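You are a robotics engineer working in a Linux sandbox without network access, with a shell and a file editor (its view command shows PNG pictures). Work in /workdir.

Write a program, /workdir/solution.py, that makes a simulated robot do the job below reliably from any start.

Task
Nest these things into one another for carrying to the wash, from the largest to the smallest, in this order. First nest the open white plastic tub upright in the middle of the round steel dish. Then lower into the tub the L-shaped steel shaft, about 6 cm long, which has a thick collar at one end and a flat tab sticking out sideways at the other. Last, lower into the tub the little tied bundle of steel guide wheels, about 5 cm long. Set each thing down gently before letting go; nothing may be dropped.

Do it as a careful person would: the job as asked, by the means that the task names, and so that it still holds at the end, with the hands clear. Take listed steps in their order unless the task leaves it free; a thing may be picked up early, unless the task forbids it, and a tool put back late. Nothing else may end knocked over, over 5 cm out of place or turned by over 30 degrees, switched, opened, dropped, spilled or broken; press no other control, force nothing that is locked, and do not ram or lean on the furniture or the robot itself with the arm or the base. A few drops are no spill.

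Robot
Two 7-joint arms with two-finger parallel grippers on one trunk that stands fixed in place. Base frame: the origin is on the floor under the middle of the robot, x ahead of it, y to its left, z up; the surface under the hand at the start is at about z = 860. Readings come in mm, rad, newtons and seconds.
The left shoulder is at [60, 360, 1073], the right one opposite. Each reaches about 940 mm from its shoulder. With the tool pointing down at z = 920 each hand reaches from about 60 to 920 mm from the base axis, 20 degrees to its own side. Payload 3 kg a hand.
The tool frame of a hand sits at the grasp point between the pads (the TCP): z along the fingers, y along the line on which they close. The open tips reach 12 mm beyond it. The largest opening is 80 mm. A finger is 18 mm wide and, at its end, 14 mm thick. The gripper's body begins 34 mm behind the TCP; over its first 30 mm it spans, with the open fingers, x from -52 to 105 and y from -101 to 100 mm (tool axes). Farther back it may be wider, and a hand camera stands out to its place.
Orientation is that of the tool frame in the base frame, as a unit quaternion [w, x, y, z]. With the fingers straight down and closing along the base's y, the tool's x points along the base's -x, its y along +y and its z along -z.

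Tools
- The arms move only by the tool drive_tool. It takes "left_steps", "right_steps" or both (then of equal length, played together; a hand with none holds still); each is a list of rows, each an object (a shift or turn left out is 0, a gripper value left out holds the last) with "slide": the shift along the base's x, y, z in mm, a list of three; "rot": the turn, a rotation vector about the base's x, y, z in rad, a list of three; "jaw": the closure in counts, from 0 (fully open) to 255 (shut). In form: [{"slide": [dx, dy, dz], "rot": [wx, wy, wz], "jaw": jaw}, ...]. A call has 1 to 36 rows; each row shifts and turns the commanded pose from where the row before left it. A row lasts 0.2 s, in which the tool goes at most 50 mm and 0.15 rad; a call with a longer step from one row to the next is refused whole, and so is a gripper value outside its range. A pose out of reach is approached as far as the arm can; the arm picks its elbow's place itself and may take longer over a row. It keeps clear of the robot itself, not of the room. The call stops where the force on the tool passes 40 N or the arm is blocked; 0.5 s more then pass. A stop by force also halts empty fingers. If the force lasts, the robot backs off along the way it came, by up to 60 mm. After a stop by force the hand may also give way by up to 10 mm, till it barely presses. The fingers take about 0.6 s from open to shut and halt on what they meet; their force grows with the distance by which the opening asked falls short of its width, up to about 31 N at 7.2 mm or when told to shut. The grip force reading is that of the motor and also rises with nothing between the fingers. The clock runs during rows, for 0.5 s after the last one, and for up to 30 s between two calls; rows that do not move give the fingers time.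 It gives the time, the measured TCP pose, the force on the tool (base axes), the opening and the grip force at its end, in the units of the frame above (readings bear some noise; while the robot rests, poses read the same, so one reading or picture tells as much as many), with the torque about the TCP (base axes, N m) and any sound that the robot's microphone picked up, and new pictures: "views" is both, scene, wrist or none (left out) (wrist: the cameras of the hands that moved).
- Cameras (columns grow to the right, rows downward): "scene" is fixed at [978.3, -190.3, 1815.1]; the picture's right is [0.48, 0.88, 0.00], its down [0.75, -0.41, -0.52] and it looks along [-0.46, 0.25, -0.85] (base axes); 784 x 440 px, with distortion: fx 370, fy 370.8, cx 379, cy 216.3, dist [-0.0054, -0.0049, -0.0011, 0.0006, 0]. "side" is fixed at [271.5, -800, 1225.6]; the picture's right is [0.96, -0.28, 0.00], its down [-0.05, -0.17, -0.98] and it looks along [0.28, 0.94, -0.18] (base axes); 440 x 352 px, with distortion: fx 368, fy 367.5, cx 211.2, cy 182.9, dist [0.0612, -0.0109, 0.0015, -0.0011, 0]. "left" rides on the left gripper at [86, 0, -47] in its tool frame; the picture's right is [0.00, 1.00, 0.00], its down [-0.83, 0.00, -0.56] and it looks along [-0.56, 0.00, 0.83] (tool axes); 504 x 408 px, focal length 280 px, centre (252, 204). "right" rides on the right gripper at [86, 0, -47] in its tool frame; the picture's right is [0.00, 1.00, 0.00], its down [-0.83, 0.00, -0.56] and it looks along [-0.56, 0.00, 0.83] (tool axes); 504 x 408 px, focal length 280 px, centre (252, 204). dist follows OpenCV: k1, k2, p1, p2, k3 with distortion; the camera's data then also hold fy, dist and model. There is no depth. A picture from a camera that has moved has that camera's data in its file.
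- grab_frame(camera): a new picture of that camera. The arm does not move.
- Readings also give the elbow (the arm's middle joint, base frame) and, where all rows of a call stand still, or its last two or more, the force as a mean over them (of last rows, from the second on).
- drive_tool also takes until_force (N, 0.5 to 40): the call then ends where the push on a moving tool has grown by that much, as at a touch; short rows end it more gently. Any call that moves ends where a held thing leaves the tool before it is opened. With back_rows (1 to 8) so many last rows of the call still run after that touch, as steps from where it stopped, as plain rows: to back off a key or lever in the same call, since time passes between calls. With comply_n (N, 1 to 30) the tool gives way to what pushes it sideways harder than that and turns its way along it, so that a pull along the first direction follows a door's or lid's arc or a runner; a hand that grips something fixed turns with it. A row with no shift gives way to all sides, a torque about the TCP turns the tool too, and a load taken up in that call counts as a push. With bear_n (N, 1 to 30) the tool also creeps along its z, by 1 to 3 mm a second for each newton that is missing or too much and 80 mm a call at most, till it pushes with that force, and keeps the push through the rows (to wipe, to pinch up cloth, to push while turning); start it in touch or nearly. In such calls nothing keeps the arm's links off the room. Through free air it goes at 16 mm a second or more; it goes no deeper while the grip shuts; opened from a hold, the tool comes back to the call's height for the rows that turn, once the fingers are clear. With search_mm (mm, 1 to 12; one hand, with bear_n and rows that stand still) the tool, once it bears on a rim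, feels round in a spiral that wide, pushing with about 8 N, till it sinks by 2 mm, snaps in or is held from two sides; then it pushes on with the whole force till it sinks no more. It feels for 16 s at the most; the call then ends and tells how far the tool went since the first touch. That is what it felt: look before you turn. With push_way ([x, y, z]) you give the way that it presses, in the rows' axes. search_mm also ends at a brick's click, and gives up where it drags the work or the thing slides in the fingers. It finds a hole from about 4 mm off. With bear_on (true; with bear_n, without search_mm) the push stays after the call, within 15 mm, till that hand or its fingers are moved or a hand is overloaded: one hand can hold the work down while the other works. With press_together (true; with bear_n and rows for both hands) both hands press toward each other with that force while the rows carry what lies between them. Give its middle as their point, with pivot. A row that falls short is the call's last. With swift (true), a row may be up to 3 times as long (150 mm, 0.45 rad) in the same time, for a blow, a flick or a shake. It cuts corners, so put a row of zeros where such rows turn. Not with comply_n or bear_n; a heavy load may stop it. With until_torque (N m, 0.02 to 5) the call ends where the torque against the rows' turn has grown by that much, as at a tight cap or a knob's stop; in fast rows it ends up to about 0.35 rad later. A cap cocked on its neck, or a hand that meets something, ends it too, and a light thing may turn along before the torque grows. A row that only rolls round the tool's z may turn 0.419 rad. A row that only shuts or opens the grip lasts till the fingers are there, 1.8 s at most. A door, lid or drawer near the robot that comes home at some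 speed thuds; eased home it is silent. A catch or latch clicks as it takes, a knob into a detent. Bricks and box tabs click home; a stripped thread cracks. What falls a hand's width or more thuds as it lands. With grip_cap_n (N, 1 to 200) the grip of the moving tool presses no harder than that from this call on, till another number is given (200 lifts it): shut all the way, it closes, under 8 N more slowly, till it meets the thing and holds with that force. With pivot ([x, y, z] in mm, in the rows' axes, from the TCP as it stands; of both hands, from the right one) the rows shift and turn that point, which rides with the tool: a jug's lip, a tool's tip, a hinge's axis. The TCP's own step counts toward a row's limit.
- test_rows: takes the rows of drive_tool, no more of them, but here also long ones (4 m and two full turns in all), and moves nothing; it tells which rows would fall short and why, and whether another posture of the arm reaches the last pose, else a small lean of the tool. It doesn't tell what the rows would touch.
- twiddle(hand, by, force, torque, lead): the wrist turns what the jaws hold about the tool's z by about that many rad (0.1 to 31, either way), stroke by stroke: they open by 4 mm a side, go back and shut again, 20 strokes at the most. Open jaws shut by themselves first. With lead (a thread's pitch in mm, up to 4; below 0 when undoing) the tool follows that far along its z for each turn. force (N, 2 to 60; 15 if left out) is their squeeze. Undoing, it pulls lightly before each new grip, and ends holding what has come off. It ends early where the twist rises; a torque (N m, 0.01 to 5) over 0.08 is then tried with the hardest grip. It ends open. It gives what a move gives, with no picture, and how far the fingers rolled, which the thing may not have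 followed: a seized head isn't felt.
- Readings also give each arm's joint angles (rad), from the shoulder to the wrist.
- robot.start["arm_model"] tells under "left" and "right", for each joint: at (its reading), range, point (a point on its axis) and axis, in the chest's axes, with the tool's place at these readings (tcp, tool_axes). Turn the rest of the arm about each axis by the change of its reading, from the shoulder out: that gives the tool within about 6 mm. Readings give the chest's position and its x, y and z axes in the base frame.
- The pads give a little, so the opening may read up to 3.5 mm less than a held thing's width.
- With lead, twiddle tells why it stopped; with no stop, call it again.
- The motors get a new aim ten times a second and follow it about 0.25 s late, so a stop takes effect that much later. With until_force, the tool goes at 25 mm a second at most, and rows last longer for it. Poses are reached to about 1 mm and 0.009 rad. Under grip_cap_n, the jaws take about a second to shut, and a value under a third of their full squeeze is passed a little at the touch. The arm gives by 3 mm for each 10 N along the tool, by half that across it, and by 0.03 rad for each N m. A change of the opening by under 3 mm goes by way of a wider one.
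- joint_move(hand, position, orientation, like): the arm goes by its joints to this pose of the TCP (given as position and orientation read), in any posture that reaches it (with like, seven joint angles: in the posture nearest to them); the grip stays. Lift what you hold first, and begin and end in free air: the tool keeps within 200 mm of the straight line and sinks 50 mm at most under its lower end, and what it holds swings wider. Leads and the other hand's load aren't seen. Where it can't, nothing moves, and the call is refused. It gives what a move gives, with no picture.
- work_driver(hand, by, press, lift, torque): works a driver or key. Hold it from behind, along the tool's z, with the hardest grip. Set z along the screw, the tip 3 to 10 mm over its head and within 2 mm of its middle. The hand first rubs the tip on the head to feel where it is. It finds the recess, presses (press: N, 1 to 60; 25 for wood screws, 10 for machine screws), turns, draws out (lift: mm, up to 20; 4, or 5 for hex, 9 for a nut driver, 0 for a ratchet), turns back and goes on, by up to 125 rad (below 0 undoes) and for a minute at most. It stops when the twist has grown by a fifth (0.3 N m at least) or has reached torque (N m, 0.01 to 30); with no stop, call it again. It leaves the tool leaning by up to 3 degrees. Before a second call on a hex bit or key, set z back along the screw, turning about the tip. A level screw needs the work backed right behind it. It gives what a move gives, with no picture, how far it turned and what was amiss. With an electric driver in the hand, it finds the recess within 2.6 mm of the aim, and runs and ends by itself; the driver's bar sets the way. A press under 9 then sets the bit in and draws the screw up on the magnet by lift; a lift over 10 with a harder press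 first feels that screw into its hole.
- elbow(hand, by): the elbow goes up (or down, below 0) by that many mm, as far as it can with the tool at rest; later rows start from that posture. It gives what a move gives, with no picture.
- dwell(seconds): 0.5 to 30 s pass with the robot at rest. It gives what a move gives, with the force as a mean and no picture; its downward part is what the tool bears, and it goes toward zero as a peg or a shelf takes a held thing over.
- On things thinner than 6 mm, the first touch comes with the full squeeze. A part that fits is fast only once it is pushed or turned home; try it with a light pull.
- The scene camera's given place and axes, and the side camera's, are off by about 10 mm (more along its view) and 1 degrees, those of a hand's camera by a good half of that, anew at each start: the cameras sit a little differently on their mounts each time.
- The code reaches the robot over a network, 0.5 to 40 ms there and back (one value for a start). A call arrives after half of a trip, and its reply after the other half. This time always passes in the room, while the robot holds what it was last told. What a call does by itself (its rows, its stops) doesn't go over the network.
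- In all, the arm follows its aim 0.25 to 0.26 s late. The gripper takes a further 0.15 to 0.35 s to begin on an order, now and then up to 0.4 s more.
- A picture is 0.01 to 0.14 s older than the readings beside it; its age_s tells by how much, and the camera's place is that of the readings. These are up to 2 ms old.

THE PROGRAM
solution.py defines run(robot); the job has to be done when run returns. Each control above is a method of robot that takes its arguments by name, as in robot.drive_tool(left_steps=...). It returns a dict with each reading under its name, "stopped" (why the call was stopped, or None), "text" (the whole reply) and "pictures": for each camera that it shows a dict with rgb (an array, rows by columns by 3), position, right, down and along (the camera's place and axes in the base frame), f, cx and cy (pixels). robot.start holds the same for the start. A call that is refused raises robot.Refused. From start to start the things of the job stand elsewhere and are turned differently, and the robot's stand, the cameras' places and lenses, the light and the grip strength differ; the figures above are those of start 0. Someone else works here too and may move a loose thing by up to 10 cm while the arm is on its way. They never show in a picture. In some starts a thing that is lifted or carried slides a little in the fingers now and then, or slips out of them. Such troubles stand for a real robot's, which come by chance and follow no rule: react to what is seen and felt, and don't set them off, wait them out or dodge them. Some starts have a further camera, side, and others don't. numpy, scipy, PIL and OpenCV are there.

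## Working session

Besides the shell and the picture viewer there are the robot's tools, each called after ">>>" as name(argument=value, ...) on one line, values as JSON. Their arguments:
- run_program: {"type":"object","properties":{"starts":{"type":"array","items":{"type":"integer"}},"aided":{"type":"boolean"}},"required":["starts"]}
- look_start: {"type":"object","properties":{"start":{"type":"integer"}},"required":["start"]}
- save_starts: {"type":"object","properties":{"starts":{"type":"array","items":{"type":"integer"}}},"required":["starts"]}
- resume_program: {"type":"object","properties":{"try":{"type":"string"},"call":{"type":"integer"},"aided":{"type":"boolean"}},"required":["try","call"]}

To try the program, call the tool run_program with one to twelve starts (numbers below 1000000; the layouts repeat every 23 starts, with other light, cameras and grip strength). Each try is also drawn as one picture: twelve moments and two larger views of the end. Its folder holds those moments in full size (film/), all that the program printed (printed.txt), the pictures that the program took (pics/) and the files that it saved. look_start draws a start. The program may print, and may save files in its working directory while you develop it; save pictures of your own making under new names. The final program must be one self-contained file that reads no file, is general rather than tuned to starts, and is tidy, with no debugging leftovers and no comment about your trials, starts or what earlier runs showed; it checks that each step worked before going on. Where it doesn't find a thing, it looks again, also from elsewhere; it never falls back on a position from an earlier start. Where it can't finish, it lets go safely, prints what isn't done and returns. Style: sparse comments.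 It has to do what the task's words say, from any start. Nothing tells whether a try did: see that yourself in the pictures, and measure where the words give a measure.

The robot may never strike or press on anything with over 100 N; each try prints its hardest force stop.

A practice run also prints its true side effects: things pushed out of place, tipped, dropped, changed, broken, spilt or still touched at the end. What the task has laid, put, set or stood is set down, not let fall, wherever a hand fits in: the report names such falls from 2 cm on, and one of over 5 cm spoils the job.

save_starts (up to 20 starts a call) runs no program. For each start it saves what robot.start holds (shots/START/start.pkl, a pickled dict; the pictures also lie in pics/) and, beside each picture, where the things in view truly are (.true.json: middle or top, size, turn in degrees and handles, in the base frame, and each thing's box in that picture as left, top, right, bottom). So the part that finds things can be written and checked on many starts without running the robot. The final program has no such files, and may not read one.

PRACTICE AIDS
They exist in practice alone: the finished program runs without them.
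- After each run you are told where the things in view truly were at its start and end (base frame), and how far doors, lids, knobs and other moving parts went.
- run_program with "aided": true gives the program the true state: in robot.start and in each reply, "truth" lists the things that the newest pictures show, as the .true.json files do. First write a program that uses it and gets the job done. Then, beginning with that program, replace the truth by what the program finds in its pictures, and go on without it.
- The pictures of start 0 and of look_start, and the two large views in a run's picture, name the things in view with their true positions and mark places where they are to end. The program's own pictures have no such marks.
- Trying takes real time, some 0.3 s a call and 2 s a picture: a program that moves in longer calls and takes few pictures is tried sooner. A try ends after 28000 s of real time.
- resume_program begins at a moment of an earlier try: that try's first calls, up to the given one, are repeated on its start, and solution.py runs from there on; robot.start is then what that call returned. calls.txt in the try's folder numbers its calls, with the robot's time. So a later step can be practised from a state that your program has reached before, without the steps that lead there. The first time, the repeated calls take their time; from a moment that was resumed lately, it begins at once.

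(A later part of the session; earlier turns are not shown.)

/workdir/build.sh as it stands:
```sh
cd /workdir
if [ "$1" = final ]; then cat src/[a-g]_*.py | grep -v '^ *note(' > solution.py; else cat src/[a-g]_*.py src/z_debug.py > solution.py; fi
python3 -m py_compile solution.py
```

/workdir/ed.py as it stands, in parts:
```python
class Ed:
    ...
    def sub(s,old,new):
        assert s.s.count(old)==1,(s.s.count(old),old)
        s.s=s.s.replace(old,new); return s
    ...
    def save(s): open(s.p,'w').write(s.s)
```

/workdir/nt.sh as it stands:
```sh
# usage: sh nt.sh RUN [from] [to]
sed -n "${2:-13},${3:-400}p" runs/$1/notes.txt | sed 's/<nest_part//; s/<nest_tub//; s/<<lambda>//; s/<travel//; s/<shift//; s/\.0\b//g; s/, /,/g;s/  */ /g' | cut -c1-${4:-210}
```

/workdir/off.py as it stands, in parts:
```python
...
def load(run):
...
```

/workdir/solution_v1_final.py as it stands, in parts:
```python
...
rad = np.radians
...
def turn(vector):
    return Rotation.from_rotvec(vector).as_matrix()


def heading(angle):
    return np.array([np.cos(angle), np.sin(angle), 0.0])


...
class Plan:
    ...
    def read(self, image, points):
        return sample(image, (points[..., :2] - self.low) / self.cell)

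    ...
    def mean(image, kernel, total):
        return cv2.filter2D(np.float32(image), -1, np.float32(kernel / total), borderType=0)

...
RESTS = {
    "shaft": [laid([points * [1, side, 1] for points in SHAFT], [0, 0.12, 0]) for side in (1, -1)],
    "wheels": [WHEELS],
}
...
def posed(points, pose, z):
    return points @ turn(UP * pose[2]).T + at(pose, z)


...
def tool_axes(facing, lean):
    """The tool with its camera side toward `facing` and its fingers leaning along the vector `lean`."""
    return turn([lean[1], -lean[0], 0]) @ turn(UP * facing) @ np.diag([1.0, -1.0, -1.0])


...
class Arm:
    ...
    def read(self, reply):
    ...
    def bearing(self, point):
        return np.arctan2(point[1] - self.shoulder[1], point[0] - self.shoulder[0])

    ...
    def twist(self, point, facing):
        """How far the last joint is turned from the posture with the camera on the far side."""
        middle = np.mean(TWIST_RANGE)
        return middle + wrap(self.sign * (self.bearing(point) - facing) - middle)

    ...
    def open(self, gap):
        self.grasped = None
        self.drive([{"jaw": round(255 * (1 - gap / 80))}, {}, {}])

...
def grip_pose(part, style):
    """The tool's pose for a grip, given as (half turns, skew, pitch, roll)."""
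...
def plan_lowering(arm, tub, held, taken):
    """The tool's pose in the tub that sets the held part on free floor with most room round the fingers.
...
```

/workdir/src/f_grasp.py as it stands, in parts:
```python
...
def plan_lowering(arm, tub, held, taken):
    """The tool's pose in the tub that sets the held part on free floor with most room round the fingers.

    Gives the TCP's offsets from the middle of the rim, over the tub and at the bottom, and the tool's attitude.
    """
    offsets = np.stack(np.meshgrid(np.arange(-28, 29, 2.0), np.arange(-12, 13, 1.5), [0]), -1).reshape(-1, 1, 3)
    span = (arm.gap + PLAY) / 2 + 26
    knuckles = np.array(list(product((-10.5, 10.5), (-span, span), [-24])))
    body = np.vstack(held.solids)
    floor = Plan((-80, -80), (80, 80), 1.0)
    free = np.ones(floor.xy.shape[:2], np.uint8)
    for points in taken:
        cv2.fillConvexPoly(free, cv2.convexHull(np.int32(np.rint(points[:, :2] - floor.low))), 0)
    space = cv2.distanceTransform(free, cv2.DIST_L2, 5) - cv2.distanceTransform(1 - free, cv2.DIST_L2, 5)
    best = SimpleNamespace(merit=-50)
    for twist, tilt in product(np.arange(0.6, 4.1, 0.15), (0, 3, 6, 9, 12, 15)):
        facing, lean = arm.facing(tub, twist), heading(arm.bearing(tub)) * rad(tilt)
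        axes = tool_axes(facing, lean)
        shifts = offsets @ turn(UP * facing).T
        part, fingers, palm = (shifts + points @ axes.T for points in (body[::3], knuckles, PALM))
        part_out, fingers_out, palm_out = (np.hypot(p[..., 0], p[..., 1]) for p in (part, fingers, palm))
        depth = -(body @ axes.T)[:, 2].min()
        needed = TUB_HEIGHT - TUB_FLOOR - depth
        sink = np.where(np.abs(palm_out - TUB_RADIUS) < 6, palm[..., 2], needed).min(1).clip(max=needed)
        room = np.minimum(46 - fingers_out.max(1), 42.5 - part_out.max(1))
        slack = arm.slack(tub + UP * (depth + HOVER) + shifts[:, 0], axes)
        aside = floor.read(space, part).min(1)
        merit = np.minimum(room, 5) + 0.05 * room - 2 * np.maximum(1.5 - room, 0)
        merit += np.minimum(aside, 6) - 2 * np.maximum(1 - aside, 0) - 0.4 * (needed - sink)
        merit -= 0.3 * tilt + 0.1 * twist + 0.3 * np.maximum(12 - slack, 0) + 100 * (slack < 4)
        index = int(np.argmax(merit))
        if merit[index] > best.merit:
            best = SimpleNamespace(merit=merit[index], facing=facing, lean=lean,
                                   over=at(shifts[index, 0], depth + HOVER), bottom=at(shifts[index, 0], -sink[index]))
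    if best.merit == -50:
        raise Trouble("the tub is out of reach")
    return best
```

```bash
cd /workdir && python3 sm.py 017; cat > tubmove.py <<'E'
import sys,re,glob,ast,numpy as np
for d in sorted(sum([glob.glob(f'runs/{a}*') for a in sys.argv[1:]],[])):
    L=open(d+'/notes.txt').read().split('\n'); out=[]; tub=None; dish=None; stage='t'; lastnote=''; facing=None
    for l in L:
        m=re.match(r'\d+ PIC (\d+) (\S+) (\[.*\])',l)
        if l.startswith('# choice'): stage=l.split()[2][0]
        if l.startswith('# lower'):
            a=re.findall(r'\[(.*?)\]',l); out.append('('+' '.join(a[0].split()[:2])+' m%.1f'%float(l.split(']')[2].split()[0])+' lean%.0f)'%np.degrees(np.linalg.norm([float(x) for x in a[1].split()])))
        if m:
            for n,c,yaw,tilt in ast.literal_eval(m[3]):
                c=np.array(c)
                if n=='dish': dish=c
                if n=='tub':
                    if tub is not None and dish is not None and np.hypot(*(c-dish)[:2])<15 and c[2]<912:
                        w=m[2].split('<')[1]
                        if stage=='t': out.append(f't:{w}={(c-dish)[:2].astype(int).tolist()}'.replace(' ',''))
                        elif np.hypot(*(c-tub)[:2])>1.5 or tilt>1: out.append(f'{stage}:{w}{(c-tub)[:2].astype(int).tolist()}t{tilt}'.replace(' ',''))
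                    tub=c
    print(d[5:].replace('_start','/'),' '.join(out),'END',(tub-dish)[:2].astype(int).tolist())
E
python3 tubmove.py 011 012 013 017
```

```text
017/303 128.6 g3.8 z-1 s:0,0,18,0 z-2 g20.5 L-0/-0 falls7 w:1,0,0,0 z-3 g7.8 L+2/+5 | off 0 [[5,13,885],[-2,28,895]] j1 -0.5 j3 1.3 j7 -3.2
017/306 124.6 g4.6 z-1 s:0,0,20,0 z-4 g19.9 L-2/-0 falls8 w:1,0,4,0 z-5 g7.3 L+3/+4 | off 4 [[2,12,885],[-4,29,895]] j1 -0.2 j3 0.9 j7 -3.0
017/310 130.8 g4.0 z-1 s:0,0,18,0 z-1 g20.3 L+0/+0 falls7 w:1,0,0,0 z-1 g7.5 L+5/+5 fallw4 | off 3 [[10,11,885],[-5,20,893]] j1 -0.4 j3 1.0 j7 -3.0
011/201 t:set_tub=[-1,1] (-10. 0. m28.9 lean0) (20. -0. m28.9 lean0) END [-1, 1]
011/202 t:set_tub=[-1,1] (-10. -0. m26.0 lean4) (-8. 6. m30.4 lean6) (10. 1.5 m29.9 lean6) (14. 1.5 m30.5 lean6) END [0, 1]
011/203 t:set_tub=[-1,0] t:overlook=[-1,-1] (-4. 0. m40.7 lean0) (-18. -0. m32.9 lean0) END [-1, -1]
011/204 t:set_tub=[2,-2] t:overlook=[2,-2] (-10. -0. m30.2 lean0) (-20. -0. m30.3 lean0) END [1, -1]
011/205 t:set_tub=[1,-2] (-10. -0. m30.2 lean0) (-20. 0. m29.9 lean0) END [0, -3]
011/206 t:set_tub=[1,-1] (-10. 0. m29.2 lean0) (-20. -0. m29.8 lean0) w:let_go[-2,1]t0 END [-1, 0]
011/207 t:set_tub=[1,-1] (-8. -0. m36.6 lean0) (-20. -0. m31.4 lean0) END [1, 0]
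011/208 t:set_tub=[1,1] (-4. -1.5 m37.3 lean6) (-12. 0. m32.0 lean4) (20. -0. m31.8 lean0) w:let_go[-2,-1]t0 END [-1, 0]
011/209 t:set_tub=[-1,0] t:overlook=[-1,0] (-10. -0. m29.1 lean0) (20. 0. m29.5 lean0) w:let_go[1,-2]t0 END [-1, -2]
011/210 t:set_tub=[0,-1] (-10. 0. m30.4 lean0) (20. -0. m30.5 lean0) w:let_go[2,-2]t0 END [1, -2]
011/211 t:set_tub=[1,0] (-10. -0. m29.7 lean0) s:let_go[-2,2]t0 (-20. -0. m30.7 lean0) END [-1, 2]
011/212 t:set_tub=[1,-1] t:overlook=[1,-1] (-10. -0. m31.2 lean0) (-20. 0. m29.8 lean0) END [1, -2]
012/217 t:set_tub=[1,-1] (-4. -0. m10.8 lean0) (-20. 0. m4.9 lean0) END [0, 0]
012/225 t:set_tub=[0,-2] (-6. -1.5 m7.3 lean12) (20. 1.5 m-1.9 lean6) w:let_go[-1,-3]t0 END [-1, -5]
012/226 t:set_tub=[1,-2] (-4. 0. m10.5 lean0) (-18. 0. m5.3 lean0) END [1, -2]
012/231 t:set_tub=[1,-2] (-2. -1.5 m7.6 lean9) (22. 1.5 m-2.9 lean15) (24. 0. m-8.2 lean0) w:let_go[-2,-4]t0 END [-1, -6]
012/248 t:set_tub=[1,1] (-8. -1.5 m7.0 lean12) (20. 3. m-3.7 lean9) END [2, 0]
012/249 t:set_tub=[1,-1] (-4. -0. m10.3 lean0) (-18. -0. m5.6 lean0) END [1, -1]
013/0 t:set_tub=[2,-1] (-8. 0. m9.6 lean0) s:let_go[0,-2]t0 (-20. 0. m5.8 lean0) END [2, -3]
013/11 t:set_tub=[1,1] (-10. -0. m8.4 lean0) (-20. -0. m3.0 lean0) END [1, 2]
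013/2 t:set_tub=[1,0] t:overlook=[1,0] (-10. -0. m8.5 lean0) (-20. 0. m3.3 lean0) END [1, 0]
013/3 t:set_tub=[2,-2] t:overlook=[2,-2] (-10. -0. m8.6 lean0) (-20. -0. m4.0 lean0) END [2, -3]
013/5 t:set_tub=[1,-2] t:overlook=[1,-2] (-10. 0. m8.4 lean0) s:let_go[0,-3]t0 (-20. -0. m3.4 lean0) END [0, -5]
013/6 t:set_tub=[4,0] t:overlook=[3,-1] (-10. 0. m8.5 lean0) (-20. -0. m2.5 lean0) END [3, -1]
013/8 t:set_tub=[2,-3] t:overlook=[2,-3] (-10. 0. m8.5 lean0) (-22. 1.5 m1.1 lean6) END [2, -3]
013/9 t:set_tub=[1,0] (-10. 0. m8.3 lean0) s:let_go[0,-2]t0 (-20. -0. m5.0 lean0) END [0, -2]
017/303 t:set_tub=[0,0] (-10. 0. m8.4 lean0) (-20. -0. m1.1 lean3) END [0, 0]
017/306 t:set_tub=[1,0] (-10. 0. m8.7 lean0) (-20. 0. m4.1 lean0) w:let_go[1,2]t0 END [3, 2]
017/310 t:set_tub=[1,-2] t:overlook=[1,-3] (-10. 0. m8.3 lean0) s:let_go[0,-2]t0 (-20. 0. m4.2 lean0) END [1, -3]
```

```bash
cd /workdir && sed -n 286,304p src/g_job.py; sh nt.sh 017_start310 58 84 200; cat > nudge.py <<'E'
import sys,re,glob,ast,pickle,numpy as np
from scipy.spatial.transform import Rotation as R
np.set_printoptions(suppress=True,precision=1,linewidth=200,legacy='1.25')
for d in sorted(sum([glob.glob(f'runs/{a}*') for a in sys.argv[1:]],[])):
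    LOG=pickle.load(open(d+'/log.pkl','rb')); L=open(d+'/notes.txt').read().split('\n')
    est={};k=None
    for l in L:
        m=re.match(r'\d+ PIC (\d+)',l)
        if m:k=int(m[1])
        m=re.match(r'# rim tub \[\(array\(\[(.*?)\]',l)
        if m: est[k]=np.array([float(x) for x in m[1].split(',')])
    tub=None; top=None
    for i,e in enumerate(LOG):
        t=np.array(e['truth']['tub']['centre'],float) if 'tub' in e['truth'] else tub
        if 'off_centre' in e['tag'] and i in est and top is None: top=est[i]-t-[0,0,33.5]
        if 'over_tub' in e['tag'] and i in est: err=est[i]-t-[0,0,33.5]; t0=t
        if e['tag'].startswith('look<lower_part') and i+1<len(LOG) and 'let_go' in LOG[i+1]['tag']:
            r=e['r']; w,x,y,z=r['right_orientation']; A=R.from_quat([x,y,z,w]).as_matrix(); p=np.array(r['right_position'])
            f=np.array([A[0,0],A[1,0]]); f/=np.linalg.norm(f); B=np.array([f,[-f[1],f[0]]])
            t2=np.array(LOG[i+1]['truth']['tub']['centre'],float) if 'tub' in LOG[i+1]['truth'] else t
            kn=p-24*A[:,2]
            print(d[5:].replace('_start','/').ljust(8),'gap %4.1f'%r['right_opening'],'knuckle mid',B@(kn-t0)[:2],'z %.0f'%(p[2]-t[2]-33.5),'est err',B@err[:2],'%.1f'%err[2],'top err',B@top[:2],'nudge',B@(t-t0)[:2],B@(t2-t)[:2])
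        tub=t
E
python3 nudge.py 012 013 017
```

```text
            taken.append(np.vstack(solids).mean(0) + circle(8, 12))
            arm.rise(tub[2] + plan.over[2])
        raise Trouble(f"the {held.name} did not come to rest in the tub")

    def let_go(self):
        """Open a little in the tub, and feel above the part that it has stayed behind."""
        arm, held, width = self.arm, self.held, self.arm.gap
        for extra in (PLAY, PLAY + 4, PLAY + 8):
            self.held = None
            arm.open(width + extra)
            note("opened", arm.look() and "")
            low = arm.pos[2]
            arm.shift(UP * 28)
            if not arm.close(0.6 * width, 80):
                arm.shift(UP * 40)
                return
            self.held = held
            arm.feel_down(low - 5, force=2, step=2)
        raise Trouble(f"the {held.name} sticks in the fingers")
45 r close<pick_part<take_part<persist 69.7 [830.6,-178.2,875.6] 20.3 [-0.8,0.2,-1] [-0.1 1. 0.6 1.3 -0.8 0.8 -2.2] 
46 PIC 14 look<pick_part<take_part<persist []
# closed 20.3 [0.72 0.31 0.65] 
47 r move<rise<pick_part<take_part<persist 71.1 [831.6,-179.8,930.6] 20.3 [-0.3,-0.8,0.2] [-0.2 0.9 0.6 1.3 -0.8 0.9 -2.2] 
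48 PIC 15 look<pick_part<take_part<persist [('shaft',[855,-176,924],-9,7)]
# lifted 
49 r move<over_tub<lower_part<persist 75.9 [528.1,127.2,986.5] 20.3 [-0.7,-0.3,-0.7] [ 0.1 0.7 1. 1.6 -0.6 1.2 -2.4] 
50 r move<over_tub<lower_part<persist 77.7 [429.3,228.2,986.8] 20.3 [0.5,0.9,-0.6] [ 0.3 0.7 0.9 1.5 -0.6 1.2 -2.2] 
51 PIC 16 look<look_past_held<over_tub<lower_part<persist [('shaft',[442,245,974],31,25)]
# rim tub [(array([438.9,231.7,941. ]),0.77)]
52 r move<settle<lower_part<persist 78.9 [429.7,226.6,979.4] 20.3 [0.2,-0.1,-0.3] [ 0.3 0.8 0.9 1.5 -0.6 1.2 -2.2] 
53 r feel_down<lower_part<persist 82 [430.5,227,918.3] 20.3 [0.1,-0.3,0] [ 0.3 0.8 0.9 1.6 -0.7 1.1 -2.2] 
54 r feel_down<lower_part<persist 84.5 [430.2,227,907.2] 20.3 [-0.3,0.4,1.2] [ 0.3 0.8 0.9 1.6 -0.7 1.1 -2.2] STOP 10 touch 
55 PIC 17 look<lower_part<persist [('tub',[439,232,908],-85,0),('shaft',[443,243,894],31,25)]
# lower shaft [-10. 0. -34.] 0.4002852662123545 [0. 0. 0.] 8.34889428904449 True [ 0.5 -0.77 0.15] [ 0.5 -0.77 0.15] 
56 r open<let_go<lower_part<persist 86.1 [430.3,227,907.2] 24.4 [-0.5,-0.3,-0.6] [ 0.3 0.8 0.9 1.6 -0.7 1.1 -2.2] 
57 PIC 18 look<let_go<lower_part<persist [('tub',[439,230,908],-84,0),('shaft',[445,243,887],32,7)]
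# opened 
58 r move<let_go<lower_part<persist 87.3 [430.7,226.4,935.6] 24.4 [0.4,-0.3,0.2] [ 0.3 0.8 0.9 1.6 -0.7 1.1 -2.2] 
59 r close<let_go<lower_part<persist 88.5 [430.7,226.4,935.5] 0 [1.1,-0.5,-1.8] [ 0.3 0.8 0.9 1.6 -0.7 1.1 -2.2] 
60 r close<let_go<lower_part<persist 89.2 [430.7,226.4,935.5] 0 [0.7,-0.4,0.1] [ 0.3 0.8 0.9 1.6 -0.7 1.1 -2.2] 
61 r move<let_go<lower_part<persist 90.5 [431.4,226.6,975.6] 0 [-0.1,0,0.2] [ 0.3 0.8 0.9 1.5 -0.6 1.2 -2.2] 
62 r move<rise<overlook<locate_part<take_part<persist 91.3 [430.7,228.2,989.5] 0 [0.1,-0.8,-0.4] [ 0.3 0.7 0.9 1.5 -0.6 1.2 -2.2] 
63 r move<overlook<locate_part<take_part<persist 94.4 [735.9,-169.7,1037.6] 79.7 [0.3,0.1,0.9] [-0.4 0.4 0.7 1.9 -0.8 0.6 -2.3] 
64 PIC 19 look<overlook<locate_part<take_part<persist []
# see wheels [(array([ 786.45,-170.68, 1.63]),0.67)] [0.3]
# choice wheels namespace(cost=0.059384127406457266,style=(1,0,0,0),direct=True)
012/217  gap 20.2 knuckle mid [-2.4 -0.8] z -22 est err [1.1 0.1] -0.5 top err [ 1.3 -0. ] nudge [0. 0.] [0. 0.]
012/217  gap  7.8 knuckle mid [-20.1  -0.9] z -30 est err [0.  0.6] -0.2 top err [-0.3  1.3] nudge [0. 0.] [-1.2 -0.8]
012/225  gap 20.2 knuckle mid [-1.  -1.2] z -26 est err [ 0.6 -1.1] -0.3 top err [-0.4  0.9] nudge [0. 0.] [0. 0.]
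012/225  gap  7.1 knuckle mid [22.2 -1.5] z -25 est err [ 1.4 -1.4] -0.9 top err [0.8 0.7] nudge [0. 0.] [ 1.8 -2.6]
012/226  gap 20.1 knuckle mid [-3.5 -1.5] z -20 est err [ 0.1 -0.3] 0.8 top err [-0.1 -0.3] nudge [0. 0.] [0. 0.]
012/226  gap  7.5 knuckle mid [-19.3   0.2] z -27 est err [ 0.4 -0. ] 0.6 top err [ 0.3 -0. ] nudge [0. 0.] [0. 0.]
012/231  gap 20.0 knuckle mid [-0.6 -0.6] z -24 est err [-0.9 -0.7] -1.3 top err [-1.4 -2. ] nudge [0. 0.] [0. 0.]
012/231  gap  7.2 knuckle mid [23.2  0.1] z -25 est err [0.  0.6] -1.5 top err [-2.5  0.2] nudge [0. 0.] [4.5 0. ]
012/248  gap 20.0 knuckle mid [-1.2 -0.7] z -27 est err [1.1 0.3] -0.3 top err [-1.7  0. ] nudge [0. 0.] [0. 0.]
012/248  gap  7.4 knuckle mid [22.   0.4] z -28 est err [1.6 0.6] 0.2 top err [-0.4  1.6] nudge [0. 0.] [ 1.4 -0. ]
012/249  gap 22.1 knuckle mid [-2.6 -0.5] z -23 est err [1.1 0.6] 1.6 top err [ 0.4 -0.3] nudge [0. 0.] [0. 0.]
012/249  gap  7.2 knuckle mid [-17.4   1.4] z -28 est err [0.7 0.3] 1.3 top err [0.2 0.5] nudge [0. 0.] [0. 0.]
013/0    gap 20.1 knuckle mid [-8.7 -1.1] z -26 est err [-0.3 -0.3] -1.0 top err [ 0.6 -0.2] nudge [0. 0.] [-1.  -1.7]
013/0    gap  7.6 knuckle mid [-19.2  -0.1] z -27 est err [-0.4  0.3] -0.3 top err [0.1 0.6] nudge [0. 0.] [0. 0.]
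013/11   gap 20.1 knuckle mid [-10.8  -0.9] z -34 est err [1.3 0.4] -0.2 top err [1.5 0. ] nudge [0. 0.] [0. 0.]
013/11   gap  7.4 knuckle mid [-19.1   1.5] z -28 est err [0.5 1. ] -0.1 top err [-0.3  1.5] nudge [0. 0.] [-1.   0.2]
013/2    gap 20.4 knuckle mid [-9.8 -1. ] z -33 est err [ 0.5 -0.8] -0.4 top err [ 0.7 -0.9] nudge [0. 0.] [0. 0.]
013/2    gap  7.3 knuckle mid [-20.6  -0.4] z -29 est err [0.  0.2] 0.2 top err [0.7 0.9] nudge [0. 0.] [0. 0.]
013/3    gap 20.1 knuckle mid [-9.8 -1. ] z -32 est err [-0.6 -0.1] -0.2 top err [-0.2 -0.2] nudge [0. 0.] [-0.5 -0.9]
013/3    gap  7.2 knuckle mid [-20.  -2.] z -28 est err [ 0.1 -1.2] -0.1 top err [ 0.3 -0.2] nudge [0. 0.] [0. 0.]
013/5    gap 19.7 knuckle mid [-7.9 -2.1] z -33 est err [ 1.9 -1.5] -2.0 top err [ 1.6 -1.2] nudge [0. 0.] [-1.4 -2.6]
013/5    gap  7.2 knuckle mid [-18.1  -1.4] z -29 est err [ 1.4 -0.4] -1.6 top err [0.8 1.9] nudge [0. 0.] [-0.3 -1. ]
013/6    gap 20.1 knuckle mid [-9.9 -0.6] z -34 est err [ 1.2 -0.6] -0.3 top err [ 1.3 -0.9] nudge [0. 0.] [0. 0.]
013/6    gap  7.3 knuckle mid [-18.9   0.6] z -29 est err [0.7 1. ] 0.0 top err [0.6 1.5] nudge [0. 0.] [0. 0.]
013/8    gap 20.2 knuckle mid [-9.9  0.4] z -34 est err [-0.5 -0.5] 1.0 top err [-0.3 -0.9] nudge [0. 0.] [0. 0.]
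013/8    gap  7.4 knuckle mid [-19.3   0.2] z -30 est err [ 0.9 -0.2] 0.8 top err [ 0.9 -0.1] nudge [0. 0.] [0. 0.]
013/9    gap 20.5 knuckle mid [-11.3  -1.2] z -34 est err [-0.8 -0.2] -1.9 top err [ 0.1 -1.3] nudge [0. 0.] [-0.8 -1.8]
013/9    gap  7.7 knuckle mid [-20.6  -2.9] z -28 est err [ 0. -1.] -2.9 top err [1.3 0.4] nudge [0. 0.] [-0.2 -1. ]
017/303  gap 20.4 knuckle mid [-10.6  -0.3] z -34 est err [ 0.6 -0.5] -0.1 top err [ 0.5 -0.8] nudge [0. 0.] [0. 0.]
017/303  gap  7.8 knuckle mid [-19.9  -0.2] z -29 est err [ 0.6 -0.3] -0.1 top err [0.7 0.6] nudge [0. 0.] [0. 0.]
017/306  gap 19.9 knuckle mid [-8.1 -0.2] z -33 est err [ 1.2 -0.4] 1.4 top err [ 0.4 -0.1] nudge [0. 0.] [ 0.9 -0.4]
017/306  gap  7.3 knuckle mid [-21.4   1. ] z -28 est err [0.7 0.8] 1.2 top err [-0.   0.4] nudge [0. 0.] [-1.8  1.3]
017/310  gap 20.3 knuckle mid [-9.7 -0.3] z -34 est err [0.2 0.7] -0.5 top err [0.6 0.2] nudge [0.4 0.9] [-0.8 -1.8]
017/310  gap  7.5 knuckle mid [-18.6  -1.3] z -30 est err [0.2 0.1] -0.4 top err [-0.3  0.6] nudge [0. 0.] [-1.   0.2]
```

```bash
cd /workdir && cat > solution.py <<'E'
import numpy as np
from scipy.spatial.transform import Rotation as R
def run(robot):
    def show(tag, r):
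        w,x,y,z=r['right_orientation']; A=R.from_quat([x,y,z,w]).as_matrix()
        g=robot.grab_frame(camera='right')
        print(tag,r['right_position'],r['right_opening'],r['right_force'],'x',A[:,0].round(2),'z',A[:,2].round(2),[(t['name'][:6],t['centre'],t['yaw'],t['tilt']) for t in g['truth'] if t['name'] in('screw tub','flag shaft','tied guide wheels')])
    r=robot.start; show('start',r)
    gap=r['right_opening']+4.5
    r=robot.drive_tool(right_steps=[{"jaw": round(255 * (1 - gap / 80))}, {}, {}]); show('open',r)
    r=robot.drive_tool(right_steps=[{"slide":[0,0,7]},{"slide":[0,0,14]},{"slide":[0,0,7]}]); show('rise',r)
E
```

```text
(no output)
```

>>> resume_program(try="016_start306", call=76, aided=true)

```text
start 306: the program ran to its end; ended at 123 s after 5 calls; force stops 0; side effects: none; picture: runs/018_start306/film.png
truly, at the start (base frame, mm): screw tub middle [401.0, -64.0, 894.0], turned 18.0 degrees; steel parts dish middle [442.0, 221.0, 881.0], turned -15.0 degrees; flag shaft middle [904.0, -124.0, 869.0], turned -9.0 degrees; tied guide wheels middle [835.0, -120.0, 875.0], turned 97.0 degrees; lifting lever middle [629.0, 471.0, 1044.0], turned to 0.0 degrees (shut 0.0, open 30.0); bagged adjusting bolt middle [723.0, 62.0, 865.0], turned -7.0 degrees; bagged guide strips middle [756.0, 119.0, 864.0], turned 14.0 degrees; bagged timing belt middle [677.0, -309.0, 865.0], turned 6.0 degrees; bagged timing belt middle [709.0, -227.0, 863.0], turned -22.0 degrees; gauge spindle middle [639.0, 535.0, 998.0], slid to -0.0 (shut 0.0, open 30.0); socket screw middle [770.0, 81.0, 862.0], turned 157.0 degrees; bagged timing belt middle [670.0, -180.0, 865.0], turned 16.0 degrees; bagged guide strips top middle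 [795.0, 131.0, 862.0], turned to 0.0 degrees (shut 0.0, open 70.0); bagged adjusting bolt top middle [761.0, 59.0, 863.0], turned to 0.3 degrees (shut 0.0, open 70.0); bagged timing belt top middle [731.0, -310.0, 863.0], turned to 0.0 degrees (shut 0.0, open 70.0); long adjusting screw middle [708.0, -6.0, 866.0], turned -33.0 degrees
truly, at the end (base frame, mm): screw tub middle [446.0, 216.0, 908.0], turned 30.0 degrees; steel parts dish middle [442.0, 221.0, 881.0], turned -15.0 degrees; flag shaft middle [450.0, 230.0, 887.0], turned 26.0 degrees; tied guide wheels middle [455.0, 201.0, 893.0], turned 25.0 degrees; bagged adjusting bolt middle [723.0, 62.0, 865.0], turned -7.0 degrees; bagged guide strips middle [756.0, 119.0, 864.0], turned 14.0 degrees; long adjusting screw middle [708.0, -6.0, 866.0], turned -33.0 degrees; short adjusting bolt middle [708.0, -14.0, 864.0], turned -25.0 degrees; lifting lever middle [629.0, 471.0, 1044.0], turned to 0.0 degrees (shut 0.0, open 30.0); round spring post middle [728.0, 16.0, 862.0], turned -174.0 degrees; short adjusting bolt middle [690.0, -40.0, 863.0], turned -112.0 degrees; round spring post middle [742.0, 29.0, 862.0], turned 171.0 degrees; long adjusting screw middle [728.0, 10.0, 863.0], turned -173.0 degrees; bagged adjusting bolt top middle [761.0, 59.0, 863.0], turned to 0.3 degrees (shut 0.0, open 70.0); hex spring post middle [750.0, 22.0, 863.0], turned -9.0 degrees; hex spring post middle [696.0, -47.0, 863.0], turned -109.0 degrees
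truly, parts that move: lifting lever turns from 0 (shut) to 30 (open) degrees: 0 at the start, 0 to 0 on the way, 0 at the end; gauge spindle slides from 0 (shut) to 30 (open) mm: -0 at the start, -0 to -0 on the way, -0 at the end; bagged guide strips top turns from 0 (shut) to 70 (open) degrees: 0 at the start, 0 to 0 on the way, 0 at the end; bagged adjusting bolt top turns from 0 (shut) to 70 (open) degrees: 0.3 at the start, 0.3 to 0.3 on the way, 0.3 at the end; bagged timing belt top turns from 0 (shut) to 70 (open) degrees: 0 at the start, 0 to 0 on the way, 0 at the end; bagged timing belt top turns from 0 (shut) to 70 (open) degrees: 0 at the start, 0 to 0 on the way, 0 at the end; bagged timing belt top turns from 0 (shut) to 70 (open) degrees: 0 at the start, 0 to 0 on the way, 0 at the end; bagged timing belt top turns from 0 (shut) to 70 (open) degrees: 0 at the start, 0 to 0 on the way, 0 at the end
start [453.0, 200.5, 909.6] 6.8 [0.5, -0.3, -1.2] x [ 0.44 -0.9   0.  ] z [ 0. -0. -1.] [('screw ', [443.0, 221.0, 908.0], 33.0, 0), ('flag s', [448.0, 235.0, 887.0], 29.0, 7), ('tied g', [452.0, 204.0, 894.0], 28.0, 4)]
open [453.7, 200.3, 909.7] 11.1 [0.0, 0.6, 0.8] x [ 0.44 -0.9   0.  ] z [ 0. -0. -1.] [('screw ', [446.0, 216.0, 908.0], 30.0, 0), ('flag s', [450.0, 230.0, 887.0], 26.0, 7), ('tied g', [455.0, 201.0, 893.0], 24.0, 0)]
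rise [453.4, 199.9, 938.1] 11.1 [-0.4, 0.1, 0.4] x [ 0.44 -0.9   0.  ] z [ 0. -0. -1.] [('screw ', [446.0, 216.0, 908.0], 30.0, 0), ('flag s', [450.0, 230.0, 887.0], 26.0, 7), ('tied g', [455.0, 201.0, 893.0], 25.0, 0)]
```

```bash
cd /workdir && cp solution_v1_final.py solution.py && cp -r src src_v3 && cat ed.py && cat > t30.py <<'E'
import sys,time,importlib.util,numpy as np
from types import SimpleNamespace
sp=importlib.util.spec_from_file_location('S',sys.argv[1]); S=importlib.util.module_from_spec(sp); sp.loader.exec_module(S)
np.set_printoptions(suppress=True,precision=1,linewidth=200,legacy='1.25')
arm=S.Arm.__new__(S.Arm); arm.sign=1; arm.shoulder=np.array([60,-360,1073.])
def held(name,style):
    part=SimpleNamespace(name=name,solids=S.RESTS[name][int(sys.argv[2])*(name=='shaft')],pose=np.array([850,-120,0.]),base=860.)
    pos,f,l=S.grip_pose(part,style); A=S.tool_axes(f,l); sq=part.pose+[0,0,S.rad(style[1])]
    return SimpleNamespace(name=name,solids=[(S.posed(p,sq,860)-pos)@A for p in part.solids])
for tub,ss,ws in (((442,221),(0,0,20,0),(1,0,4,0)),((300,200),(0,0,18,0),(1,0,0,0)),((521,312),(0,0,20,0),(1,0,4,0)),((430,220),(0,0,32,0),(1,0,18,0)),((540,320),(0,0,36,0),(1,0,22,0)),((400,110),(0,0,26,0),(1,0,10,0))):
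    tub=np.array([*tub,941.]); taken=[]; out=[]
    for name,style,gap in(('shaft',ss,20.2),('wheels',ws,7.3)):
        h=held(name,style); arm.gap=gap; t=time.time(); p=S.plan_lowering(arm,tub,h,taken); t=time.time()-t
        A=S.tool_axes(p.facing,p.lean); T=S.turn(S.UP*p.facing); solids=[p.bottom+q@A.T for q in h.solids]
        body=np.vstack(solids); aside=0
        if taken:
            import cv2
            aside=min(-cv2.pointPolygonTest(cv2.convexHull(np.float32(q[:,:2])),(float(x),float(y)),True) for q in taken for x,y in body[:,:2])
        out.append(f"{name[0]} tcp{p.bottom@T} kn{((p.bottom-24*A[:,2])@T)[:2]} lean{np.degrees(p.lean@T)[:2]} tw{arm.twist(tub,p.facing):.1f} out{np.hypot(body[:,0],body[:,1]).max():.0f} gap{body[:,2].min()+63:.0f} aside{aside:.0f} m{p.merit:.1f} {t:.1f}s")
        taken=solids[:2]
    print(tub[:2],' | '.join(out).replace('. ',' ').replace('  ',' '))
E
python3 t30.py solution_v1_final.py 0; python3 t30.py solution_v1_final.py 1
```

```text
class Ed:
    def __init__(s,p): s.p='/workdir/src/'+p; s.s=open(s.p).read()
    def sub(s,old,new):
        assert s.s.count(old)==1,(s.s.count(old),old)
        s.s=s.s.replace(old,new); return s
    def span(s,a,b,new):
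        i=s.s.index(a); j=s.s.index(b,i) if b else len(s.s)
        s.s=s.s[:i]+new+s.s[j:]; return s
    def save(s): open(s.p,'w').write(s.s)
[442. 221.] s tcp[-10  -0 -32.4] kn[-10 -0.] lean[0 0.] tw0.6 out39 gap0 aside0 m8.6 0.6s | w tcp[-20  0 -32.8] kn[-20  0.] lean[0 0.] tw2.4 out37 gap0 aside2 m3.5 0.9s
[300. 200.] s tcp[-10 -0 -34.] kn[-10 -0.] lean[0 0.] tw0.6 out40 gap0 aside0 m8.6 0.6s | w tcp[-20  0 -34.] kn[-20  0.] lean[0 0.] tw2.4 out36 gap0 aside1 m3.2 0.9s
[521. 312.] s tcp[ -4  -3 -27.3] kn[-0.6 -1.3] lean[-8.1 -4 ] tw3.6 out37 gap0 aside0 m7.4 0.6s | w tcp[ 20  1.5 -32.1] kn[20.9 0.7] lean[-2.2 2 ] tw2.4 out34 gap0 aside1 m-1.8 0.9s
[430. 220.] s tcp[ -4  -1.5 -23 ] kn[-3.2 -0.5] lean[-1.8 -2.4] tw4.1 out37 gap0 aside0 m9.8 0.6s | w tcp[-20  -0 -29.9] kn[-20 -0.] lean[0 0.] tw2.4 out42 gap0 aside1 m1.0 0.9s
[540. 320.] s tcp[ -4  0 -15.5] kn[2.2 0.1] lean[-15  -0.1] tw3.2 out34 gap0 aside0 m6.5 0.6s | w tcp[-18  1.5 -25.1] kn[-19.8 -3.2] lean[ 4.3 11.2] tw1.2 out42 gap2 aside1 m-6.9 0.9s
[400. 110.] s tcp[ -8 -0 -28.] kn[-8 -0.] lean[0 0.] tw0.6 out39 gap0 aside0 m9.4 0.7s | w tcp[-20  -0 -31.3] kn[-20 -0.] lean[0 0.] tw2.4 out39 gap0 aside3 m4.6 1.0s
[442. 221.] s tcp[-10  -0 -32.4] kn[-10 -0.] lean[0 0.] tw0.6 out39 gap0 aside0 m8.6 0.6s | w tcp[-20  0 -32.8] kn[-20  0.] lean[0 0.] tw2.4 out37 gap0 aside2 m3.5 0.9s
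[300. 200.] s tcp[-10 -0 -34.] kn[-10 -0.] lean[0 0.] tw0.6 out40 gap0 aside0 m8.6 0.6s | w tcp[-20  0 -34.] kn[-20  0.] lean[0 0.] tw2.4 out36 gap0 aside1 m3.2 1.0s
[521. 312.] s tcp[ -4  3 -27.4] kn[-0.6 1.4] lean[-8.1 3.8] tw2.7 out37 gap0 aside0 m7.4 0.7s | w tcp[-18  1.5 -30.1] kn[-19.2 -0.7] lean[3 5.2] tw1.1 out36 gap2 aside2 m1.5 1.0s
[430. 220.] s tcp[ -4  1.5 -23.7] kn[-3.7 0.3] lean[-0.7 2.9] tw1.8 out38 gap0 aside0 m10.1 0.7s | w tcp[-18  -0 -29.9] kn[-18 -0.] lean[0 0.] tw0.6 out40 gap0 aside1 m4.5 0.9s
[540. 320.] s tcp[ -2  4.5 -19 ] kn[ 1.1 -0.9] lean[-7.6 12.9] tw2.1 out33 gap0 aside0 m6.6 0.6s | w tcp[-18  1.5 -28.3] kn[-21.1 -0.6] lean[7.4 5.1] tw0.6 out40 gap0 aside5 m1.7 0.9s
[400. 110.] s tcp[ -8 -0 -28.] kn[-8 -0.] lean[0 0.] tw0.6 out39 gap0 aside0 m9.4 0.6s | w tcp[-20  -0 -31.3] kn[-20 -0.] lean[0 0.] tw2.4 out39 gap0 aside3 m4.6 0.9s
```

```bash
cd /workdir && python3 - <<'E'
from ed import Ed
e=Ed('f_grasp.py')
e.sub("product((-10.5, 10.5), (-span, span), [-24])","product((-13, 13), (-span, span), [-24])")
e.sub("""    for twist, tilt in product(np.arange(0.6, 4.1, 0.15), (0, 3, 6, 9, 12, 15)):
        facing, lean = arm.facing(tub, twist), heading(arm.bearing(tub)) * rad(tilt)
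""","""    for twist, tilt, flare in product(np.arange(0.6, 4.1, 0.15), (0, 3, 6, 9, 12, 15), (0, -7, 7)):
        facing = arm.facing(tub, twist)
        lean = heading(arm.bearing(tub)) * rad(tilt) + heading(facing) * rad(flare)
""")
e.sub("""        depth = -(body @ axes.T)[:, 2].min()
""","""        heights = body @ axes[2]
        depth = -heights.min()
""")
e.sub("room = np.minimum(46 - fingers_out.max(1)","room = np.minimum(45.5 - fingers_out.max(1)")
e.sub("""        merit -= 0.3 * tilt + 0.1 * twist + 0.3 * np.maximum(12 - slack, 0) + 100 * (slack < 4)
""","""        merit -= 0.3 * tilt + 0.1 * abs(flare) + 0.1 * twist + 0.3 * (heights.mean() + depth)
        merit -= 0.3 * np.maximum(12 - slack, 0) + 100 * (slack < 4)
""")
e.save()
E
sh build.sh final && cp solution.py cand.py && python3 t30.py cand.py 0; python3 t30.py cand.py 1
```

```text
[442. 221.] s tcp[ -8  -0 -32.4] kn[-8 -0.] lean[0 0.] tw0.6 out41 gap0 aside0 m2.2 1.8s | w tcp[-20  0 -31.3] kn[-17.1  0 ] lean[-7 0.] tw2.4 out40 gap1 aside3 m1.0 2.7s
[300. 200.] s tcp[ -8  0 -34.] kn[-8 0.] lean[0 0.] tw0.6 out41 gap0 aside0 m2.4 1.9s | w tcp[-20  0 -31.3] kn[-17.1  0 ] lean[-7 -0.] tw2.4 out39 gap2 aside3 m0.5 2.8s
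[521. 312.] s tcp[ -4  -1.5 -25.7] kn[0.7 0.2] lean[-11.4 -4.1] tw3.9 out37 gap0 aside0 m1.3 2.0s | w tcp[ 22  1.5 -23.4] kn[16 -0.6] lean[14.4 5.1] tw0.6 out40 gap8 aside1 m-6.6 3.1s
[430. 220.] s tcp[ -4  -0 -20.5] kn[-1.1 -0 ] lean[-7 -0.] tw0.6 out38 gap0 aside0 m2.3 2.1s | w tcp[-16  -1.5 -30 ] kn[-13.1 -1.5] lean[-7 0.] tw2.6 out41 gap0 aside1 m-1.0 3.0s
[540. 320.] s tcp[ -6  1.5 -15.6] kn[ 0.3 -0.1] lean[-15.1  3.8] tw2.7 out37 gap0 aside0 m-1.2 2.1s | w tcp[-16  3 -26.7] kn[-18.3  0.1] lean[5.6 7 ] tw0.9 out40 gap1 aside2 m-8.2 2.9s
[400. 110.] s tcp[ -6  0 -24.] kn[-3.1 0 ] lean[-7 0.] tw0.6 out38 gap0 aside0 m2.2 2.0s | w tcp[-18  0 -31.] kn[-15.1  0 ] lean[-7 -0.] tw2.3 out41 gap0 aside2 m0.0 2.9s
[442. 221.] s tcp[ -8  -0 -32.4] kn[-8 -0.] lean[0 0.] tw0.6 out41 gap0 aside0 m2.2 2.1s | w tcp[-20  0 -31.3] kn[-17.1  0 ] lean[-7 0.] tw2.4 out40 gap1 aside3 m1.0 3.2s
[300. 200.] s tcp[ -8  0 -34.] kn[-8 0.] lean[0 0.] tw0.6 out41 gap0 aside0 m2.4 2.3s | w tcp[-20  0 -31.3] kn[-17.1  0 ] lean[-7 -0.] tw2.4 out39 gap2 aside3 m0.5 3.6s
[521. 312.] s tcp[ -4  1.5 -25.7] kn[ 0.7 -0.2] lean[-11.4  4.1] tw2.4 out37 gap0 aside0 m1.5 2.1s | w tcp[ 22  3 -22.5] kn[16.8 0.1] lean[12.6 7 ] tw0.9 out41 gap8 aside4 m-5.2 3.0s
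[430. 220.] s tcp[ -4  -0 -20.5] kn[-1.1 -0 ] lean[-7 -0.] tw0.6 out38 gap0 aside0 m2.3 2.2s | w tcp[-16  -1.5 -30 ] kn[-13.1 -1.5] lean[-7 0.] tw2.6 out41 gap0 aside1 m-1.0 3.5s
[540. 320.] s tcp[ -6  1.5 -15.6] kn[ 0.3 -0.1] lean[-15.1  3.8] tw2.7 out30 gap0 aside0 m-1.2 2.4s | w tcp[-16  3 -26.7] kn[-18.3  0.1] lean[5.6 7 ] tw0.9 out40 gap1 aside2 m-8.2 4.0s
[400. 110.] s tcp[ -6  0 -24.] kn[-3.1 0 ] lean[-7 0.] tw0.6 out38 gap0 aside0 m2.2 3.1s | w tcp[-18  0 -31.] kn[-15.1  0 ] lean[-7 -0.] tw2.3 out41 gap0 aside2 m0.0 3.6s
```

```bash
cd /workdir && cp src_v3/f_grasp.py src/f_grasp.py && cat > rel_head.py <<'E'
import numpy as np
def run(robot):
    def show(tag, r):
        g=robot.grab_frame(camera='right')
        print(tag,r['time_s'],r['right_position'],r['right_opening'],r['right_gripper_force'],r['stopped'],[(t['name'][:6],t['centre'],t['tilt']) for t in g['truth'] if t['name'] in('screw tub','tied guide wheels')])
    jaw=lambda gap: round(255*(1-gap/80))
    r=robot.start; w=r['right_opening']; show('start',r)
E
cat rel_head.py - > solution.py <<'E'
    r=robot.drive_tool(right_steps=[{"jaw": jaw(g)} for g in np.linspace(0,w+4.5,12)]+[{},{}]); show('ramp',r)
E
```

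```text
(no output)
```

>>> resume_program(try="016_start306", call=76, aided=true)

```text
start 306: the program ran to its end; ended at 123 s after 3 calls; force stops 0; side effects: none; picture: runs/019_start306/film.png
truly, at the start (base frame, mm): screw tub middle [401.0, -64.0, 894.0], turned 18.0 degrees; steel parts dish middle [442.0, 221.0, 881.0], turned -15.0 degrees; flag shaft middle [904.0, -124.0, 869.0], turned -9.0 degrees; tied guide wheels middle [835.0, -120.0, 875.0], turned 97.0 degrees; lifting lever middle [629.0, 471.0, 1044.0], turned to 0.0 degrees (shut 0.0, open 30.0); bagged adjusting bolt middle [723.0, 62.0, 865.0], turned -7.0 degrees; bagged guide strips middle [756.0, 119.0, 864.0], turned 14.0 degrees; bagged timing belt middle [677.0, -309.0, 865.0], turned 6.0 degrees; bagged timing belt middle [709.0, -227.0, 863.0], turned -22.0 degrees; gauge spindle middle [639.0, 535.0, 998.0], slid to -0.0 (shut 0.0, open 30.0); socket screw middle [770.0, 81.0, 862.0], turned 157.0 degrees; bagged timing belt middle [670.0, -180.0, 865.0], turned 16.0 degrees; bagged guide strips top middle [795.0, 131.0, 862.0], turned to 0.0 degrees (shut 0.0, open 70.0); bagged adjusting bolt top middle [761.0, 59.0, 863.0], turned to 0.3 degrees (shut 0.0, open 70.0); bagged timing belt top middle [731.0, -310.0, 863.0], turned to 0.0 degrees (shut 0.0, open 70.0); long adjusting screw middle [708.0, -6.0, 866.0], turned -33.0 degrees
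truly, at the end (base frame, mm): screw tub middle [445.0, 216.0, 908.0], turned 30.0 degrees; steel parts dish middle [442.0, 221.0, 881.0], turned -15.0 degrees; bagged adjusting bolt middle [723.0, 62.0, 865.0], turned -7.0 degrees; bagged guide strips middle [756.0, 119.0, 864.0], turned 14.0 degrees; long adjusting screw middle [708.0, -6.0, 866.0], turned -33.0 degrees; short adjusting bolt middle [708.0, -14.0, 864.0], turned -25.0 degrees; round spring post middle [728.0, 16.0, 862.0], turned -174.0 degrees; short adjusting bolt middle [690.0, -40.0, 863.0], turned -112.0 degrees; round spring post middle [742.0, 29.0, 862.0], turned 171.0 degrees; long adjusting screw middle [728.0, 10.0, 863.0], turned -173.0 degrees; bagged adjusting bolt top middle [761.0, 59.0, 863.0], turned to 0.3 degrees (shut 0.0, open 70.0); hex spring post middle [750.0, 22.0, 863.0], turned -9.0 degrees; lifting lever middle [629.0, 471.0, 1044.0], turned to 0.0 degrees (shut 0.0, open 30.0); bagged guide strips top middle [795.0, 131.0, 862.0], turned to 0.0 degrees (shut 0.0, open 70.0); long adjusting screw middle [742.0, -8.0, 863.0], turned -19.0 degrees; short adjusting bolt middle [713.0, -35.0, 864.0], turned 114.0 degrees
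truly, parts that move: lifting lever turns from 0 (shut) to 30 (open) degrees: 0 at the start, 0 to 0 on the way, 0 at the end; gauge spindle slides from 0 (shut) to 30 (open) mm: -0 at the start, -0 to -0 on the way, -0 at the end; bagged guide strips top turns from 0 (shut) to 70 (open) degrees: 0 at the start, 0 to 0 on the way, 0 at the end; bagged adjusting bolt top turns from 0 (shut) to 70 (open) degrees: 0.3 at the start, 0.3 to 0.3 on the way, 0.3 at the end; bagged timing belt top turns from 0 (shut) to 70 (open) degrees: 0 at the start, 0 to 0 on the way, 0 at the end
start 119.7 [453.0, 200.5, 909.6] 6.8 44.3 stopped in row 10 (right hand): the force on the tool changed by as much as was asked; the commanded pose now lies on the row's line, as far along as the tool got [('screw ', [443.0, 221.0, 908.0], 0)]
ramp 123.5 [453.5, 200.3, 909.6] 10.4 0.1 None [('screw ', [445.0, 216.0, 908.0], 0)]
```

```bash
cd /workdir && python3 - <<'E'
from ed import Ed
e=Ed('f_grasp.py')
e.sub("product((-10.5, 10.5), (-span, span), [-24])","product((-11.5, 11.5), (-span, span), [-24])")
e.sub("- 2 * np.maximum(1.5 - room, 0)","- 4 * np.maximum(1.5 - room, 0)")
e.save()
E
sh build.sh final && cp solution.py cand.py && python3 t30.py cand.py 0; python3 t30.py cand.py 1; sh build.sh
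```

```text
[442. 221.] s tcp[ -6  -1.5 -29.1] kn[-3.9 -0.1] lean[-4.9 -3.4] tw3.8 out38 gap0 aside0 m8.3 1.2s | w tcp[-20  3 -28.2] kn[-18.7  0.8] lean[-3  5.2] tw2.1 out41 gap3 aside0 m-2.4 1.8s
[300. 200.] s tcp[-10 -0 -34.] kn[-10 -0.] lean[0 0.] tw0.6 out40 gap0 aside0 m8.1 1.1s | w tcp[-20  0 -34.] kn[-20  0.] lean[0 0.] tw2.4 out36 gap0 aside1 m1.2 1.7s
[521. 312.] s tcp[ -8  0 -25.3] kn[-3 0.] lean[-12  -0.1] tw3.2 out37 gap0 aside0 m7.3 1.1s | w tcp[-20  3 -25.5] kn[-19.7 -0.7] lean[-0.7 9 ] tw1.7 out41 gap5 aside1 m-4.8 1.7s
[430. 220.] s tcp[ -6  0 -24.] kn[-6 0.] lean[0 0.] tw0.6 out39 gap0 aside0 m9.6 1.2s | w tcp[-18  -0 -29.9] kn[-18 -0.] lean[0 0.] tw2.4 out40 gap0 aside1 m4.2 1.7s
[540. 320.] s tcp[ -4  0 -15.5] kn[2.2 0.1] lean[-15  -0.1] tw3.2 out34 gap0 aside0 m6.5 1.2s | w tcp[-16  1.5 -24 ] kn[-17.1 -3.4] lean[ 2.6 11.7] tw1.4 out41 gap3 aside-0 m-10.2 1.7s
[400. 110.] s tcp[ -8 -0 -28.] kn[-8 -0.] lean[0 0.] tw0.6 out39 gap0 aside0 m9.1 1.1s | w tcp[-18  1.5 -30.8] kn[-17.1  0.7] lean[-2.2 2 ] tw2.4 out39 gap0 aside1 m3.2 1.7s
[442. 221.] s tcp[ -6  1.5 -29.2] kn[-3.9 0.1] lean[-5  3.3] tw2.6 out38 gap0 aside0 m8.5 1.2s | w tcp[-18  0 -32.8] kn[-18  0.] lean[0 0.] tw0.9 out35 gap0 aside2 m4.4 1.8s
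[300. 200.] s tcp[-10 -0 -34.] kn[-10 -0.] lean[0 0.] tw0.6 out40 gap0 aside0 m8.1 1.2s | w tcp[-20  0 -34.] kn[-20  0.] lean[0 0.] tw2.4 out36 gap0 aside1 m1.2 1.7s
[521. 312.] s tcp[ -6  1.5 -25.6] kn[-1.2 0.1] lean[-11.5  3.4] tw2.9 out36 gap0 aside0 m7.4 1.2s | w tcp[-18  1.5 -30.1] kn[-19.2 -0.7] lean[3 5.2] tw1.1 out36 gap2 aside1 m-0.5 1.7s
[430. 220.] s tcp[ -4  1.5 -23.7] kn[-3.7 0.3] lean[-0.7 2.9] tw1.8 out38 gap0 aside0 m9.7 1.2s | w tcp[-18  -0 -29.9] kn[-18 -0.] lean[0 0.] tw0.6 out40 gap0 aside1 m4.3 1.8s
[540. 320.] s tcp[ -2  4.5 -19 ] kn[ 1.1 -0.9] lean[-7.6 12.9] tw2.1 out33 gap0 aside0 m6.6 1.2s | w tcp[-16  1.5 -28.3] kn[-19.1 -0.6] lean[7.4 5.1] tw0.6 out38 gap0 aside3 m1.0 1.9s
[400. 110.] s tcp[ -8 -0 -28.] kn[-8 -0.] lean[0 0.] tw0.6 out39 gap0 aside0 m9.1 1.3s | w tcp[-18  1.5 -30.8] kn[-17.1  0.7] lean[-2.2 2 ] tw2.4 out39 gap0 aside1 m3.2 1.9s
```

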